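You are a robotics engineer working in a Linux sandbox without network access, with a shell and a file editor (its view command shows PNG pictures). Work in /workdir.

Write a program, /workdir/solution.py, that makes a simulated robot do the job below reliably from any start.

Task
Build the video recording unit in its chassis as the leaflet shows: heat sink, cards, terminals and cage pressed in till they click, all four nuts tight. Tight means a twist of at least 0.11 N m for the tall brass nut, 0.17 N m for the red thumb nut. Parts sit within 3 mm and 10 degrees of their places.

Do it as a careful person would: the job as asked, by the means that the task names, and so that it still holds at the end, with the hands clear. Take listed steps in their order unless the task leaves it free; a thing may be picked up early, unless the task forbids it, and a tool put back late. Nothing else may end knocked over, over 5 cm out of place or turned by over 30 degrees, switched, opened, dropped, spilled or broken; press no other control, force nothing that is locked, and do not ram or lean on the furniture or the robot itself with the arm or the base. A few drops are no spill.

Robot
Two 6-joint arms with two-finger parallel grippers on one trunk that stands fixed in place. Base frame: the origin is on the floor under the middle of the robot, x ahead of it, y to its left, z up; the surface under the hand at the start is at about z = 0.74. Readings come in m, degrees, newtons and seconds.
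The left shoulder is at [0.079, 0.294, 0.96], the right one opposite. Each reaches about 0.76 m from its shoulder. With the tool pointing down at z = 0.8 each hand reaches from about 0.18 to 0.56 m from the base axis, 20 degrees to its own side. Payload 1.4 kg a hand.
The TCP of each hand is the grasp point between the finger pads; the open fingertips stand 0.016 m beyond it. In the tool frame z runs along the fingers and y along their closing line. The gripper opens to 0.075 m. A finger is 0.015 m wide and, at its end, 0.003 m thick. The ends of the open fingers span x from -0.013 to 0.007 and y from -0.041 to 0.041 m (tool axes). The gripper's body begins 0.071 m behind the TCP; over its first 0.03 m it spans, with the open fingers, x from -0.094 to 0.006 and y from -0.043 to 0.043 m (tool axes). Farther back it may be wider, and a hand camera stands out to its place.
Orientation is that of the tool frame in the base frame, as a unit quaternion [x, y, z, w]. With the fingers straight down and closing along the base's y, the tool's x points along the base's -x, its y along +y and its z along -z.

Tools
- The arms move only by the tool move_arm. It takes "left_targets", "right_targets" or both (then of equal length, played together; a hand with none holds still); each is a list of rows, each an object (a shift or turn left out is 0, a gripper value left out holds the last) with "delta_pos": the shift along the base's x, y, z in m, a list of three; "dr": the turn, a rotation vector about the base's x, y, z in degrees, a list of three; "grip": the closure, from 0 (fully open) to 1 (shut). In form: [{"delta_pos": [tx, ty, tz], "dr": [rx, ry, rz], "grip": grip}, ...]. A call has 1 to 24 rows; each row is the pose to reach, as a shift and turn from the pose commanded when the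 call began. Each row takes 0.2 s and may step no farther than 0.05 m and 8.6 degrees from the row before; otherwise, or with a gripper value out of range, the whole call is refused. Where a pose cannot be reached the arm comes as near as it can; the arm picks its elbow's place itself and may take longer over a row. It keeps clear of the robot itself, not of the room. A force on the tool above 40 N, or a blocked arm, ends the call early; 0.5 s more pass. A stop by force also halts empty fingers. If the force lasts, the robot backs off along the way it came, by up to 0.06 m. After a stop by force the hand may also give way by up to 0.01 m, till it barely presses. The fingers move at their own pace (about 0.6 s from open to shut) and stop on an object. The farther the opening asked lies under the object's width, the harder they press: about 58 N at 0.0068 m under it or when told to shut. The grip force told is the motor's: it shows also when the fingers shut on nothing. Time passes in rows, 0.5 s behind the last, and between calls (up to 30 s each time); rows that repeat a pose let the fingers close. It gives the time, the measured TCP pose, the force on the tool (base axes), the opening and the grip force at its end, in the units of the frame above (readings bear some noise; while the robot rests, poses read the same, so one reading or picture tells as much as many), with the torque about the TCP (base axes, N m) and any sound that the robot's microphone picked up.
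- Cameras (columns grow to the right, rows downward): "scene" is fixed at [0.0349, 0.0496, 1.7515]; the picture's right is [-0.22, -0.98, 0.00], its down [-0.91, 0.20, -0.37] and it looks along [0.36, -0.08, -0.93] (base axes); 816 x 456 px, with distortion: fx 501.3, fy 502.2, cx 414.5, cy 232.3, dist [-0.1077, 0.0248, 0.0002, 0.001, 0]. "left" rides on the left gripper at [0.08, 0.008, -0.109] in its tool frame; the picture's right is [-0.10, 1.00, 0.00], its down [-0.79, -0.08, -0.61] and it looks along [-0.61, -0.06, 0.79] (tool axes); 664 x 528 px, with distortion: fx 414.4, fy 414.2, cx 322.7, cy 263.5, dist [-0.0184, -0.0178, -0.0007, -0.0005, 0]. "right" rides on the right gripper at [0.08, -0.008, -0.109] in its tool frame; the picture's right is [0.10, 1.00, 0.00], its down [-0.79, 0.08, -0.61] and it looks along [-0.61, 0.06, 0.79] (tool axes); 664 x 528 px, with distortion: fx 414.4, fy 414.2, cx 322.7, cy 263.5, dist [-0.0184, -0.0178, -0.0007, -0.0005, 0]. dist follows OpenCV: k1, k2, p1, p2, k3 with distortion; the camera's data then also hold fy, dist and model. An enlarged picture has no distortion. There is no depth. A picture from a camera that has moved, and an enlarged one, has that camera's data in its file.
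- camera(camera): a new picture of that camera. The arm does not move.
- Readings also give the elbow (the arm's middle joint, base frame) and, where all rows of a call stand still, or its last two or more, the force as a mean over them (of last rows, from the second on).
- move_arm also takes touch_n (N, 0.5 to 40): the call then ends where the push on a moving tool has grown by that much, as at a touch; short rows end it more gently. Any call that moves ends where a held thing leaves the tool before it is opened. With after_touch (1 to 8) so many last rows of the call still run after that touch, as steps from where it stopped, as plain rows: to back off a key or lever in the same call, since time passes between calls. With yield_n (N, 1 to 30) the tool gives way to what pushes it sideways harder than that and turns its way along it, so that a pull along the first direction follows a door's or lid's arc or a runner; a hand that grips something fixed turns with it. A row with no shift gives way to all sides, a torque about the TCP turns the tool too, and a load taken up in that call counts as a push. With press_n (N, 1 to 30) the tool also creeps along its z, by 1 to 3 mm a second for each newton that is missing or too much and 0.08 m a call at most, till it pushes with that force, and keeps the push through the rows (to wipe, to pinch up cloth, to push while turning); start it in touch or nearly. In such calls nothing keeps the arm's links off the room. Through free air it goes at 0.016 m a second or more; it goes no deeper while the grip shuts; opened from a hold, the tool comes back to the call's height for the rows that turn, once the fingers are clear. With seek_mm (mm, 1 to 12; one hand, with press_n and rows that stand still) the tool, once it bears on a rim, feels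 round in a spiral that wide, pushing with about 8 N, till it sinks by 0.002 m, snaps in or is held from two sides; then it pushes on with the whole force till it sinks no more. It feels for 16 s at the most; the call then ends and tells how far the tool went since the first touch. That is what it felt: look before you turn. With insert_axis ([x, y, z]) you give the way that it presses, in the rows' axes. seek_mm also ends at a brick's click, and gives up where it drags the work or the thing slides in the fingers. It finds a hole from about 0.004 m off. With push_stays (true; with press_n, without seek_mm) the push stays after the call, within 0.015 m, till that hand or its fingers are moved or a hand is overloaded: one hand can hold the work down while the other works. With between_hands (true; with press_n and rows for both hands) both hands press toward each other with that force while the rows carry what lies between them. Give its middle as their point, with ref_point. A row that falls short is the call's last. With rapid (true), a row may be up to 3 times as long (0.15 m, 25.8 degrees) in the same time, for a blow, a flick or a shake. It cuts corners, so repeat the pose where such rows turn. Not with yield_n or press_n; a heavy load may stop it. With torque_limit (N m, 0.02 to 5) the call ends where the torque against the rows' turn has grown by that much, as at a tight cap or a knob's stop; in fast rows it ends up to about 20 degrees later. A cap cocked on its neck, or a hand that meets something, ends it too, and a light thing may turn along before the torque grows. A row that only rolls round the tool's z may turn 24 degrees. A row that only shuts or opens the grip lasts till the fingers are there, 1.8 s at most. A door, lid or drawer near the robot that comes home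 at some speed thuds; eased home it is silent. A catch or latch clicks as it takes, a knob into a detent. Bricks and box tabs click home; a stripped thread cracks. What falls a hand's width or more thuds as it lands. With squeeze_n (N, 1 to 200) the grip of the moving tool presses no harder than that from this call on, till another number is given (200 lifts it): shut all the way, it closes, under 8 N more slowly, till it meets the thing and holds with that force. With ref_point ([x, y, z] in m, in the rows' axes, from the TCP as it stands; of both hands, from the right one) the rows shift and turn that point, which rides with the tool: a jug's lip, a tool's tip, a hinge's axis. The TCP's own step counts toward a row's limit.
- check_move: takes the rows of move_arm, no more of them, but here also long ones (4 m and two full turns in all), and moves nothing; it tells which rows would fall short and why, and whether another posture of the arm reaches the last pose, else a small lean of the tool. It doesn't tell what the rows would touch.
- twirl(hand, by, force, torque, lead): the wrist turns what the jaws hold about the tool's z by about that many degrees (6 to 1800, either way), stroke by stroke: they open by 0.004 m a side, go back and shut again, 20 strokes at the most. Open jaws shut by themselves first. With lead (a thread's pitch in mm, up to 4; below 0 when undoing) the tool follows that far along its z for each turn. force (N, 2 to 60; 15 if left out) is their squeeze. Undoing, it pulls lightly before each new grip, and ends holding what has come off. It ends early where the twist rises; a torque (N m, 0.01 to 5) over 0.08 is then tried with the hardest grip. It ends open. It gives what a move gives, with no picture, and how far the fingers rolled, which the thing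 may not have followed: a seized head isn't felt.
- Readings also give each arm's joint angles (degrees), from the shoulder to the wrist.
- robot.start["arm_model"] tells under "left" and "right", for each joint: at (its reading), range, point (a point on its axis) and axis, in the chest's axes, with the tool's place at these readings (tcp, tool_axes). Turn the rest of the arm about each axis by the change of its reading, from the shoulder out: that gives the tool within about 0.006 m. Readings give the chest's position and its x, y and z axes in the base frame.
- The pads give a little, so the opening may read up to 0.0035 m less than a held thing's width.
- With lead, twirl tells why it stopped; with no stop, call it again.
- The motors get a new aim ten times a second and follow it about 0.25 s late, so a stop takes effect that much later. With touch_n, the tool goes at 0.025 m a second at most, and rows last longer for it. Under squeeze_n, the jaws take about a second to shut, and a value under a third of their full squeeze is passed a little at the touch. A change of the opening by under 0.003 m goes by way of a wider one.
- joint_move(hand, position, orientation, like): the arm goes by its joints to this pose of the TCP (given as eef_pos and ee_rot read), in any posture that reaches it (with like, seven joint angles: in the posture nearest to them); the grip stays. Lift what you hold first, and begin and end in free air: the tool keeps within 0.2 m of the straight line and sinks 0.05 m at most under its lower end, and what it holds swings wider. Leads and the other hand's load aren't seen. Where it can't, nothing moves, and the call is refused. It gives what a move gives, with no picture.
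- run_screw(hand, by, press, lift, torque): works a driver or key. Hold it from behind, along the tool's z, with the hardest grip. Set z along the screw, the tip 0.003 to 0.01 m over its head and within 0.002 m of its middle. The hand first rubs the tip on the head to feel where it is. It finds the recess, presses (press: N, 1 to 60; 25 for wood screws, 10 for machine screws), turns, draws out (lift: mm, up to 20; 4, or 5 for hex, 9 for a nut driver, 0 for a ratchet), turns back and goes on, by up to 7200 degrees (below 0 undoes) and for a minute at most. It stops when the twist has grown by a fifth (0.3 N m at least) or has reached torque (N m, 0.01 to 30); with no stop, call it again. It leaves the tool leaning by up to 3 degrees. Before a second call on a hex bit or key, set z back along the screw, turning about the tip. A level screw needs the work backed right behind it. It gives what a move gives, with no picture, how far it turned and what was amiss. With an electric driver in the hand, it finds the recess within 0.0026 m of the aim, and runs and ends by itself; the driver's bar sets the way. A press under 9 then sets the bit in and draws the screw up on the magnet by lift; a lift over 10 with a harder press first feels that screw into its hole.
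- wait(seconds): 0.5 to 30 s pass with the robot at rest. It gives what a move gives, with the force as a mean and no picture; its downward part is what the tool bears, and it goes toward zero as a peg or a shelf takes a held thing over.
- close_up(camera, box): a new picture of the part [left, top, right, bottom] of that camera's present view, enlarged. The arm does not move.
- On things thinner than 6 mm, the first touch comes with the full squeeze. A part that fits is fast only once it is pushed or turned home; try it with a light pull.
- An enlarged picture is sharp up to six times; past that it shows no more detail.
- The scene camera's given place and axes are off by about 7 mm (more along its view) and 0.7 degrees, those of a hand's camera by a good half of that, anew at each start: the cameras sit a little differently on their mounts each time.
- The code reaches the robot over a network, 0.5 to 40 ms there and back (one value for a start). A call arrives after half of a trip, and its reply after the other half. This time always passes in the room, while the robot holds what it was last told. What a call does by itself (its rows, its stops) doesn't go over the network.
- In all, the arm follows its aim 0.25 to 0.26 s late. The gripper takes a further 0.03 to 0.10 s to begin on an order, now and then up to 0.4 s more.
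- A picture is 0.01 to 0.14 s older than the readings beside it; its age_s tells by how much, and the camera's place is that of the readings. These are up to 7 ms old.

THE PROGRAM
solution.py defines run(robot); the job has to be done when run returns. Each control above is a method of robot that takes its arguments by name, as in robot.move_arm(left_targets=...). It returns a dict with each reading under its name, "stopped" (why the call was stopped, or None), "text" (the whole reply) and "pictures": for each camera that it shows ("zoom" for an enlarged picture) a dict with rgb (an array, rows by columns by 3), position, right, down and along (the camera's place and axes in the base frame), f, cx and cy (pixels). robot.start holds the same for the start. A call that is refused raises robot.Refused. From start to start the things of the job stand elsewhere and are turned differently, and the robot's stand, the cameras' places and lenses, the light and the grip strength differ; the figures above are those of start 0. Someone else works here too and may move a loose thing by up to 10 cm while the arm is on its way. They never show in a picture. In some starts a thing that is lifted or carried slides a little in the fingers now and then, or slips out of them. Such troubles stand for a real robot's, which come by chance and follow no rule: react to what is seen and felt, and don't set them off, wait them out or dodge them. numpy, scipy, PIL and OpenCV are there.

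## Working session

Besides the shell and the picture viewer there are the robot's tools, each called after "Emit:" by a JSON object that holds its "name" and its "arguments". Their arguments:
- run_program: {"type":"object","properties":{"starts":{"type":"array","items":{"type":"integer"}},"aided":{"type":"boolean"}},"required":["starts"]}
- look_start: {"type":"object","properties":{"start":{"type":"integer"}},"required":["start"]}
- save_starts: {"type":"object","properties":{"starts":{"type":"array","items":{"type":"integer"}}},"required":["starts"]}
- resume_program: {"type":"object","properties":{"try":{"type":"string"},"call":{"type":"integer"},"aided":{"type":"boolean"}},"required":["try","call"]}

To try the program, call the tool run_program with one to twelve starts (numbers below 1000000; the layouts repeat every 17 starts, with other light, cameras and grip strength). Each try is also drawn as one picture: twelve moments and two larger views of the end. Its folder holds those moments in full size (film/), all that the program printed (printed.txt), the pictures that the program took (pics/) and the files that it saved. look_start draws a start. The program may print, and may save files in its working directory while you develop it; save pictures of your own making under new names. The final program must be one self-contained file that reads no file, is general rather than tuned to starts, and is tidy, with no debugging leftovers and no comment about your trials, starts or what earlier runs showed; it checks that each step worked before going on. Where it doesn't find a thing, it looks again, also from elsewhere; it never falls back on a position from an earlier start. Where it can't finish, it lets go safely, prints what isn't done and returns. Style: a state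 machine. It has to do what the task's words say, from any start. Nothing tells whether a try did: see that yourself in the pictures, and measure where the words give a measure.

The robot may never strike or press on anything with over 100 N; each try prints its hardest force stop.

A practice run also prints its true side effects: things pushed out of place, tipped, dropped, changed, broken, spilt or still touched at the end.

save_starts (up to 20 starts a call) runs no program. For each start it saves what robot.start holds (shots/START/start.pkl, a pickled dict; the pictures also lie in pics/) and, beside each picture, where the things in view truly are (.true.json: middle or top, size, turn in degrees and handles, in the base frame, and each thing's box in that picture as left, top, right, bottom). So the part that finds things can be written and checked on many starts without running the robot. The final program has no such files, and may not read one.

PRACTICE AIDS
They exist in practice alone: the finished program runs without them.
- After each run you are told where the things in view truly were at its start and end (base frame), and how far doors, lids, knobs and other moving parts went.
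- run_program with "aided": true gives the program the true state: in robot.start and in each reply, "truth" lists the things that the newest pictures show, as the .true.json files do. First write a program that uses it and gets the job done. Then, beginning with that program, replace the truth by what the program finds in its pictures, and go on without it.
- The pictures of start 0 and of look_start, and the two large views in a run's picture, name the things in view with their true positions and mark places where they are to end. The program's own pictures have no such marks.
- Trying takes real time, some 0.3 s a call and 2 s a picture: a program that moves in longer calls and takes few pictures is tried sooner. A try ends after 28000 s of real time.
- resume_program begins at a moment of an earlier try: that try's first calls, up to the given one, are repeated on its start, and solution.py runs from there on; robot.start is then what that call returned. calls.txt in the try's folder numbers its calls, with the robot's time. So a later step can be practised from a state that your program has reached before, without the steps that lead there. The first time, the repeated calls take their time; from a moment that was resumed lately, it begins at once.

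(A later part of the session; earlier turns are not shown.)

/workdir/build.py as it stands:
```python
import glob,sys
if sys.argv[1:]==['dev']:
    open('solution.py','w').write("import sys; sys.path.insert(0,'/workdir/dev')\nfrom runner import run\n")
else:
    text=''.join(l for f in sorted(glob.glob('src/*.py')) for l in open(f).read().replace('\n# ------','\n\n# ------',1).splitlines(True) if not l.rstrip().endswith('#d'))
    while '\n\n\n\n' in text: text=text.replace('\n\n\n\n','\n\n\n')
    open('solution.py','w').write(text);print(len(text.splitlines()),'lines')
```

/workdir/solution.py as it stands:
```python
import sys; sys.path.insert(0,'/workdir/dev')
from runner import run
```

```bash
cd /workdir; wc -l src/*.py dev/*.py build.py
```

```text
   264 src/a_geometry.py
   162 src/b_models.py
   259 src/c_vision.py
    52 src/d_kinematics.py
   122 src/e_world.py
   209 src/f_arm.py
    84 src/g_motion.py
    75 src/h_sight.py
   190 src/i_search.py
   215 src/j_bench.py
   261 src/k_plan.py
    77 src/p_job.py
    61 dev/collect.py
    23 dev/data.py
    25 dev/dbg.py
    46 dev/k0.py
    34 dev/k1.py
    44 dev/measure.py
    12 dev/off.py
    57 dev/runner.py
     7 dev/sn.py
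     7 build.py
  2286 total
```

```bash
cd /workdir; cat src/a_geometry.py src/b_models.py
```

```text
"""Builds the video recording unit with two soft arms and their hand cameras.

Lengths are in millimetres and angles in degrees. The world frame has its origin on the mat under the middle of
the chassis. Every part is modelled as it sits in the finished unit, with its origin in the middle of its foot.
"""
import copy
import enum
import functools
import itertools

import cv2
import numpy as np
from scipy import sparse
from scipy.spatial import ConvexHull
from scipy.spatial.transform import Rotation

cv2.setNumThreads(1)

# ---------------------------------------------------------------------------------------------------- geometry

X, Y, Z = np.eye(3)
SIDES = {"left": 1, "right": -1}


def unit(v):
    return np.asarray(v, float) / max(np.linalg.norm(v), 1e-12)


def spin(vector):
    """Rotation matrix of a rotation vector in degrees."""
    return cv2.Rodrigues(np.radians(np.asarray(vector, float)))[0]


def spin_of(R):
    """Rotation vector in degrees of a rotation matrix."""
    return Rotation.from_matrix(R[:3, :3]).as_rotvec(degrees=True)


def angle(a, b):
    return float(np.degrees(np.arccos(np.clip(unit(a) @ unit(b), -1, 1))))


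def pose(p=(0, 0, 0), R=None):
    T = np.eye(4)
    T[:3, 3] = p
    if R is not None:
        T[:3, :3] = R
    return T


def inv(T):
    return pose(-T[:3, :3].T @ T[:3, 3], T[:3, :3].T)


def apply(T, points):
    return np.asarray(points) @ T[:3, :3].T + T[:3, 3]


def shifted(T, d):
    return pose(T[:3, 3] + d, T[:3, :3])


def turned(T, vector, about):
    """The pose T after a turn by a world rotation vector about a world point."""
    R = spin(vector)
    return pose(about + R @ (T[:3, 3] - about), R @ T[:3, :3])


def blend(A, B, s, point=(0, 0, 0)):
    """The pose a share s of the way from A to B, with the given point of the body moving straight."""
    R = spin(s * spin_of(B[:3, :3] @ A[:3, :3].T)) @ A[:3, :3]
    return pose((1 - s) * apply(A, point) + s * apply(B, point) - R @ point, R)


def gap(A, B, point=(0, 0, 0)):
    """Distance of a body point and angle between two poses."""
    return (float(np.linalg.norm(apply(A, point) - apply(B, point))),
            float(np.linalg.norm(spin_of(A[:3, :3] @ B[:3, :3].T))))


def swing(a, b):
    """The smallest rotation vector that turns direction a into direction b."""
    axis = np.cross(a, b)
    if np.linalg.norm(axis) < 1e-9:
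        axis = np.cross(a, X if abs(unit(a)[0]) < 0.9 else Y)
    return unit(axis) * angle(a, b)


class Solid:
    """A convex piece of a model, with the lines on it that a camera may see."""

    def __init__(self, corners, colour, lines=(), barrel=None):
        self.corners = np.array(corners, float)
        self.colour = colour
        self.lines = [np.array(line, float) for line in lines]
        self.barrel = barrel
        planes = ConvexHull(self.corners).equations
        self.planes = planes[np.sort(np.unique(planes.round(5) + 0.0, axis=0, return_index=True)[1])]

    def depth(self, points):
        """Signed distance of points from the solid, negative inside."""
        return (points @ self.planes[:, :3].T + self.planes[:, 3]).max(-1)

    def moved(self, T):
        return Solid(apply(T, self.corners), self.colour, [apply(T, line) for line in self.lines],
                     self.barrel and (apply(T, self.barrel[0]), self.barrel[1]))

    def ridges(self):
        """The straight edges of the hull."""
        on = np.abs(self.corners @ self.planes[:, :3].T + self.planes[:, 3]) < 1e-3
        return [self.corners[[i, j]] for i, j in itertools.combinations(range(len(on)), 2)
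                if (on[i] & on[j]).sum() >= 2]


def box(x, y, z, colour, drawn=True):
    corners = np.array(list(itertools.product(x, y, z)), float)
    lines = [corners[[i, i + bit]] for i in range(8) for bit in (1, 2, 4) if not i & bit]
    return Solid(corners, colour, lines if drawn else ())


def span(middle, length):
    return middle - length / 2, middle + length / 2


def ring(centre, radius, axis=2, count=32):
    a = np.linspace(0, 2 * np.pi, count + 1)
    return np.asarray(centre) + radius * np.roll(np.c_[0 * a, np.cos(a), np.sin(a)], axis, 1)


def barrel(foot, radius, length, colour, axis=2):
    ends = np.array([foot, foot + length * np.eye(3)[axis]], float)
    corners = np.vstack([ring(e, radius, axis, 12)[:-1] for e in ends])
    return Solid(corners, colour, [ring(e, radius, axis) for e in ends], (ends, radius))


def patch(x, y, z):
    """The outline of an upright or level rectangle; one of the three ranges is a single number."""
    corners = np.array(list(itertools.product(*map(np.atleast_1d, (x, y, z)))), float)
    return corners[[0, 1, 3, 2, 0]]


def socket(middle, opening, z, wall, chamfer, colour):
    """Four walls round an opening whose mouth is chamfered."""
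    section = [(0, z[0]), (wall, z[0]), (wall, z[1]), (chamfer, z[1]), (0, z[1] - chamfer)]
    solids = []
    for axis, sign in itertools.product((0, 1), (-1, 1)):
        def rail(out, height, extra):
            ends = np.tile([*middle, height], (2, 1)).astype(float)
            ends[:, axis] += sign * (opening[axis] / 2 + out)
            ends[:, 1 - axis] += span(0, opening[1 - axis] + 2 * extra)
            return ends

        lines = [rail(out, height, out) for out, height in section]
        lines += [np.array([lines[1][axis ^ (sign > 0)], lines[2][axis ^ (sign > 0)]])]
        solids.append(Solid(np.vstack([rail(*s, wall) for s in section]), colour, lines))
    return solids


def along(lines, step):
    """Evenly spaced points on polylines, with their tangents."""
    points, tangents = [np.zeros((0, 3))], [np.zeros((0, 3))]
    for line in lines:
        d = np.diff(line, axis=0)
        length = np.linalg.norm(d, axis=1)
        run = np.r_[0, np.cumsum(length)]
        count = max(int(round(run[-1] / step)), 1 if len(line) == 2 else 8)
        s = (np.arange(count) + 0.5) / count * run[-1]
        k = np.searchsorted(run, s) - 1
        tangents.append(d[k] / length[k, None])
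        points.append(line[k] + tangents[-1] * (s - run[k])[:, None])
    return np.vstack(points), np.vstack(tangents)


class Model:
    """A rigid thing made of convex solids, with marks (polylines) drawn and paints (solids) laid on it."""

    def __init__(self, solids, marks=(), step=1.5, halo=0.8, paints=()):
        self.solids, self.step, self.halo, self.paints = solids, step, halo, paints
        self.planes = np.vstack([s.planes for s in solids]).astype(np.float32)
        self.first = np.cumsum([0] + [len(s.planes) for s in solids])[:-1]
        self.corners = np.vstack([s.corners for s in solids])
        self.low, self.high = self.corners.min(0), self.corners.max(0)
        self.middle = (self.low + self.high) / 2
        self.radius = float(np.linalg.norm(self.corners - self.middle, axis=1).max())
        self.marks = marks
        self._edges = None

    def skin(self):
        """Points along all ridges."""
        return np.vstack([self.corners, along([r for s in self.solids for r in s.ridges()], 4.0)[0]])

    def balls(self):
        """The middle and the radius of each solid."""
        middles = [(s.corners.min(0) + s.corners.max(0)) / 2 for s in self.solids]
        return np.array(middles), np.array([np.linalg.norm(s.corners - m, axis=1).max() for s, m in zip(self.solids, middles)])

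    def depths(self, points):
        points = np.asarray(points, np.float32)
        return np.maximum.reduceat(points @ self.planes[:, :3].T + self.planes[:, 3], self.first, axis=1)

    def depth(self, points):
        return self.depths(points).min(1)

    def edges(self):
        """Points and tangents on the creases, colour borders and marks."""
        if self._edges is None:
            p, t = along([line for s in self.solids for line in s.lines], self.step)
            u = np.cross(t, np.where(np.abs(t[:, 2:]) > 0.9, X, Z))
            u /= np.linalg.norm(u, axis=1, keepdims=True)
            v = np.cross(t, u)
            colours = np.unique([s.colour for s in self.solids], return_inverse=True)[1]
            around = []
            for a, b in ((1, 1), (1, -1), (-1, -1), (-1, 1)):
                d = self.depths(p + 0.45 * (a * u + b * v))
                around.append(np.where(d.min(1) < 0, colours[d.argmin(1)], -1))
            around = np.array(around)
            flush = ((around == np.roll(around, 1, 0)).sum(0) == 2) & ((around < 0).sum(0) == 2)
            keep = (around < 0).any(0) & ~flush
            keep &= self._first_of_its_place(p)
            mp, mt = along(self.marks, self.step)
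            self._edges = np.vstack([p[keep], mp]), np.vstack([t[keep], mt])
        return self._edges

    @staticmethod
    def _first_of_its_place(points):
        keep = np.zeros(len(points), bool)
        keep[np.unique(points.round(1) + 0.0, axis=0, return_index=True)[1]] = True
        return keep

    def outline(self, eye):
        """The edges, with the flanks of round solids as seen from the eye (model frame)."""
        lines = []
        for s in self.solids:
            if s.barrel:
                ends, radius = s.barrel
                side = radius * unit(np.cross(ends[1] - ends[0], eye - ends[0]))
                lines += [ends + side, ends - side]
        p, t = along(lines, self.step)
        return np.vstack([self.edges()[0], p]), np.vstack([self.edges()[1], t])

    def entry(self, eye, points, grow=0.0):
        """For each ray from the eye to a point and each solid: the share of the way at which it enters (or inf)."""
        start = (self.planes[:, :3] @ eye + self.planes[:, 3] - grow).astype(np.float32)
        rate = np.asarray(points - eye, np.float32) @ self.planes[:, :3].T
        with np.errstate(divide="ignore", invalid="ignore"):
            cross = -start / rate
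        enter = np.maximum.reduceat(np.where(rate < 0, cross, 0), self.first, axis=1)
        leave = np.minimum.reduceat(np.where(rate >= 0, cross, np.inf), self.first, axis=1)
        return np.where(enter < leave, enter, np.inf)

    def hides(self, eye, points, grow=-0.12):
        return self.entry(eye, points, grow).min(1) < 1

    def colours_seen(self, eye, points):
        """The colour at which each ray from the eye through a point meets the model; empty where it misses."""
        entries = self.entry(eye, points)
        share = entries.min(1)
        names = np.array([s.colour for s in self.solids], "U8")[entries.argmin(1)]
        hits = eye + np.minimum(share, 9)[:, None] * (points - eye)
        for paint in self.paints:
            names[paint.depth(hits) < 0] = paint.colour
        return np.where(np.isfinite(share), names, "")

# ------------------------------------------------------------------------------------------------------ models

TABLE_Z, TABLE_FRONT = -10.0, -295.0
MAT = ((-254.3, 92.9), (-325.8, 291.5))
FLOOR_Z, BOARD_Z, PCB = 5.0, 9.0, 1.6
BOARD_AT = np.array([10.0, 35.0, BOARD_Z])
STUDS = ((30.0, -5.0), (-24.0, 75.0))
STUD_TOP = 20.2
POSTS = ((53.0, -24.5), (-53.0, -24.5))
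SHOULDER_Z, POST_TOP = 82.0, 93.0
LID_HEIGHT, LID_WALL = 67.0, 2.0


def at(x, y, z):
    return np.array([x, y, z], float)


def block(middle, size, z, colour, drawn=True):
    return box(span(middle[0], size[0]), span(middle[1], size[1]), z, colour, drawn)


def fence(middle, size, wall, z, colour):
    """Four plain walls of the given outer size."""
    (x, y), (a, b) = middle, size
    return [solid for s in (-0.5, 0.5) for solid in (block((x + s * (a - wall), y), (wall, b), z, colour),
                                                     block((x, y + s * (b - wall)), (a - 2 * wall, wall), z, colour))]


def chassis_solids():
    floor = (FLOOR_Z, BOARD_Z)
    solids = [block((0, 0), (125, 185), (0, FLOOR_Z), "grey")]
    solids += fence((0, 0), (130, 190), 2.5, (0, 24.5), "black") + fence((0, 0), (146, 206), 7.7, (0, 6), "wood")
    for x, y in STUDS:
        solids += [barrel(at(x, y, FLOOR_Z), 3.8, 4, "brass"), barrel(at(x, y, BOARD_Z), 1.9, 10, "brass")]
    for x, y in POSTS:
        solids += [barrel(at(x, y, FLOOR_Z), 4.35, SHOULDER_Z - FLOOR_Z, "steel"),
                   barrel(at(x, y, SHOULDER_Z), 2.45, POST_TOP - SHOULDER_Z, "steel")]
    for x, y in ((50, 79), (48, 41), (6, 35), (-30, -9), (-30, 29)):
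        solids.append(barrel(at(x, y, FLOOR_Z), 3.8, floor[1] - floor[0], "black"))
    for s in (-1, 1):
        solids += [block((0, -60 + 29.1 * s), (60, 2.6), (FLOOR_Z, 15), "black"),
                   block((56.15 * s, -60), (2.6, 40), (FLOOR_Z, 15), "black")]
    solids += socket((-48, 40), (11.8, 41.7), (FLOOR_Z, 19.5), 2.1, 1.7, "black")
    return solids + socket((-58, 40), (4.4, 41.7), (FLOOR_Z, 19.2), 2.1, 1.7, "black")


HOLDERS = {
    "power card": ((-170, 262.8), (43.8, 3.8), 10), "terminal a": ((-170, 202.8), (8.6, 24.5), 5),
    "terminal b": ((-170, 137.8), (8.6, 24.5), 5), "coin cell": ((-170, 77.8), (21.8, 5), 10),
    "fan": ((-132, 17.8), (11.8, 41.8), 6), "filter": ((-195, 17.8), (4.8, 41.8), 14),
    "memory card": ((-75, 167.8), (3.8, 55.8), 10), "disk a": ((-160, -157.2), (101.8, 16.8), 9.5),
    "disk b": ((-160, -222.2), (101.8, 16.8), 9.5)}


def holder_solids():
    solids = [block((32, y), (70, 6), (0, 7.7), "wood") for y in (199.8, 259.8)]
    for middle, opening, height in HOLDERS.values():
        solids += fence(middle, np.add(opening, 9.2), 4.6, (0, height), "wood")
    return solids


def board_model():
    def slot(middle, outer, top, colour):
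        return socket(middle, np.subtract(outer, 5.2), (PCB, top), 2.6, 1.5, colour)

    solids = [block((0, 0), (94, 108), (0, PCB), "pcb"), block((-4, 4), (24, 24), (PCB, 2.5), "steel"),
              block((-3, -24), (7.5, 12), (PCB, 14.7), "yellow")]
    solids += [block((x, -24), (5.25, 12), (PCB, 14.7), "black") for x in (-9.375, 3.375)]
    solids += slot((-38, -8), (8.4, 60.4), 8.7, "white") + slot((10, 42), (48.4, 8.4), 8.6, "black")
    solids += slot((-16, -40), (26, 9), 8.7, "black") + slot((-4, 4), (38.2, 38.2), 4.6, "black")
    solids += slot((36, 22), (11.3, 27.4), 7.4, "green") + slot((36, -10), (11.3, 27.4), 7.4, "green")
    chips = ((41, 46, 6, 6), (39, -42, 8, 10), (22, 12, 6, 10), (22, -6, 6, 8), (16, -22, 6, 8), (16, 29.5, 10, 7),
             (0, 29.5, 6, 7), (-16, 29.5, 8, 7), (-28, -0.5, 4, 19), (-38, -46, 10, 6))
    solids += [block(c[:2], c[2:], (PCB, 2.05), "black") for c in chips]
    return Model(solids, [ring(at(x, y, BOARD_Z + PCB) - BOARD_AT, r) for x, y in STUDS for r in (2.6, 5.1)])


def terminal_model():
    places = 4.52 * np.arange(-2, 3)
    return Model([block((0, 0), (9.85, 23.8), (6, 18.1), "green"), block((0, 0), (6, 22), (0, 6), "green")],
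                 [ring(at(0, y, 18.2), 1.5, 2, 16) for y in places]
                 + [patch(x, span(y, 2.8), (8.2, 12.2)) for y in places for x in (-5, 5)], 0.6,
                 paints=[barrel(at(0, y, 17.5), 1.5, 1, "steel") for y in places]
                 + [block((0, y), (11, 2.8), (8.2, 12.2), "black") for y in places])


def cage_model():
    solids = [block((0, 0), (108, 54), (0, 2.3), "teal"), block((0, 0), (44, 3.8), (2.3, 40), "teal")]
    return Model(solids + [s for y in (-16, 16) for s in socket((0, y), (102.2, 16.6), (2.3, 22), 2.8, 1.5, "teal")])


def lid_model():
    under = LID_HEIGHT - LID_WALL
    solids = fence((0, 0), (137, 197), LID_WALL, (0, under), "black")
    solids += [block((0, 0), (137, 197), (under, LID_HEIGHT), "black")]
    solids += [block((5.8 * k, 0), (2.8, 90), (LID_HEIGHT, 83), "steel") for k in range(-2, 3)]
    return Model(solids, [ring(at(x, y, LID_HEIGHT), 3) for x, y in POSTS], 2.0)


CHASSIS = Model(chassis_solids(), step=2.0)
FIXTURES = Model(holder_solids())
KIT = Model(CHASSIS.solids + FIXTURES.solids + [box(*MAT, (TABLE_Z, 0), "mat")], step=2.0)
SURROUNDINGS = Model([box((-55, 300), (312, 700), (TABLE_Z, 55), "tray"), box((-270, 90), (-700, -352), (TABLE_Z, 45), "tray"),
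                      box((95, 400), (-700, -300), (TABLE_Z, 40), "cloth"),
                      Solid([(x, y, z) for x, z in ((100, TABLE_Z), (175, 260), (260, TABLE_Z)) for y in (-200, 200)], "paper")])
TRUNK = Model([box((-200, 165), (-380, 380), (500, 860), "trunk")]
              + [barrel(at(60, y, 500), 78, 530, "trunk") for y in (-300, 300)])
TRUNK_SEEN = Model([box((-200, 138), (-360, 360), (700, 835), "trunk")])
MODELS = {
    "board": board_model(),
    "brass nut": Model([barrel(at(0, 0, 0), 5.5, 13, "brass"), barrel(at(0, 0, 13), 7.75, 9, "brass")],
                       [ring(at(0, 0, z), 2.35) for z in (0, 22)], 0.6),
    "coin cell": Model([barrel(at(0, -1.6, 10), 10, 3.2, "steel", 1)], step=0.7),
    "heat sink": Model([block((0, 0), (32, 32), (0, 4.3), "steel")]
                       + [block((0, 30 * (k / 7 - 0.5)), (32, 2), (4.3, 18.3), "steel") for k in range(8)], step=1.0),
    "power card": Model([block((0, 0), (42, 2), (0, 32), "red"), block((0, 0), (16, 10), (10.8, 28.8), "yellow")]
                        + [block((x, 0), (6, 4.7), (10.8, 28.8), "black") for x in (-15, 15)], step=0.7),
    "memory card": Model([block((0, 0), (2, 54), (0, 28), "blue")]
                         + [block((0, 12.7 * (k - 1.5)), (4.4, 10), (10, 25), "black") for k in range(4)], step=1.0),
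    "terminal": terminal_model(),
    "fan": Model([block((0, 0), (9.5, 39.7), (0.15, 39.85), "black")],
                 [ring(at(x, 0, 20), r, 0) for x in (-4.85, 4.85) for r in (7.8, 18.5)], 1.0,
                 paints=[barrel(at(-6, 0, 20), 7.8, 12, "white", 0)]),
    "filter": Model([block((0, 0), (3, 40), (0, 56), "blue")], [patch(x, span(0, 34.5), (3, 42)) for x in (-1.5, 1.5)], 1.0,
                    paints=[block((0, 0), (4, 34.5), (3, 42), "steel")]),
    "cage": cage_model(),
    "disk": Model([block((0, 0), (100, 15), (0, 70), "black")], paints=[block((0, 0), (94, 16), (3, 67), "label")]),
    "lid": lid_model(),
    "red nut": Model([barrel(at(0, 0, 0), 5.8, 5, "red"), barrel(at(0, 0, 5), 11.8, 9, "red")],
                     [ring(at(0, 0, z), 2.85) for z in (0, 14)], 0.6)}

# The finger's sections from its tip back: z, the x of its slanted edge and its thickness.
FINGER = ((16, -5.2, 2.8), (0.5, -18.7, 5.4), (-11, -31.5, 7.4), (-34, -60, 17), (-47, -94, 23.5), (-68, -94, 23.5))
FINGER_FRONT, WIDEST = 6.0, 75.0


def finger_solids(width):
    return [Solid([(x, sign * (width / 2 + y), z) for z, back, thick in pair for x in (FINGER_FRONT, back) for y in (0, thick)],
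                  "hand") for sign in (-1, 1) for pair in zip(FINGER, FINGER[1:])]


def body_solids(side):
    eye = 8 * SIDES[side]
    cube = at(86, eye, -116) + np.array(list(itertools.product((-11.5, 11.5), repeat=3))) @ spin(37.6 * Y)
    return [box((-94, 6), (-43, 43), (-86, -56), "hand"), box((-94, -70), (-20, 20), (-112, -86), "hand"),
            barrel(at(-44, 0, -205), 30, 120, "hand"), box((-15, 80), span(eye, 11), (-122, -110), "hand"),
            Solid(cube, "hand")]


@functools.lru_cache(64)
def hand_cover(width):
    """What the hand hides from its own camera."""
    return Model(finger_solids(width) + [box((-94, 6), (-43 - width / 4, 43 + width / 4), (-86, -54), "hand")], halo=1.0)


def finger_outlines(width):
    """The lines that bound both fingers in the picture of their own camera."""
    lines = ([(-5.13, 0, 16), (-18.66, 0, 0.5), (-38.18, 1.96, -17), (-60.14, 0.16, -34)],
             [(6, 2.81, 15.36), (6, 7.41, -11.11), (6, 16.43, -33)], [(6, 2, 16), (6, 0, 16), (-5.13, 0, 16)])
    marks = [(np.array(line) + width / 2 * Y) * (1, sign, 1) for line in lines for sign in (-1, 1)]
    return Model([box((-1, 1), (-1, 1), (40, 41), "hand", False)], marks, 0.8)
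```

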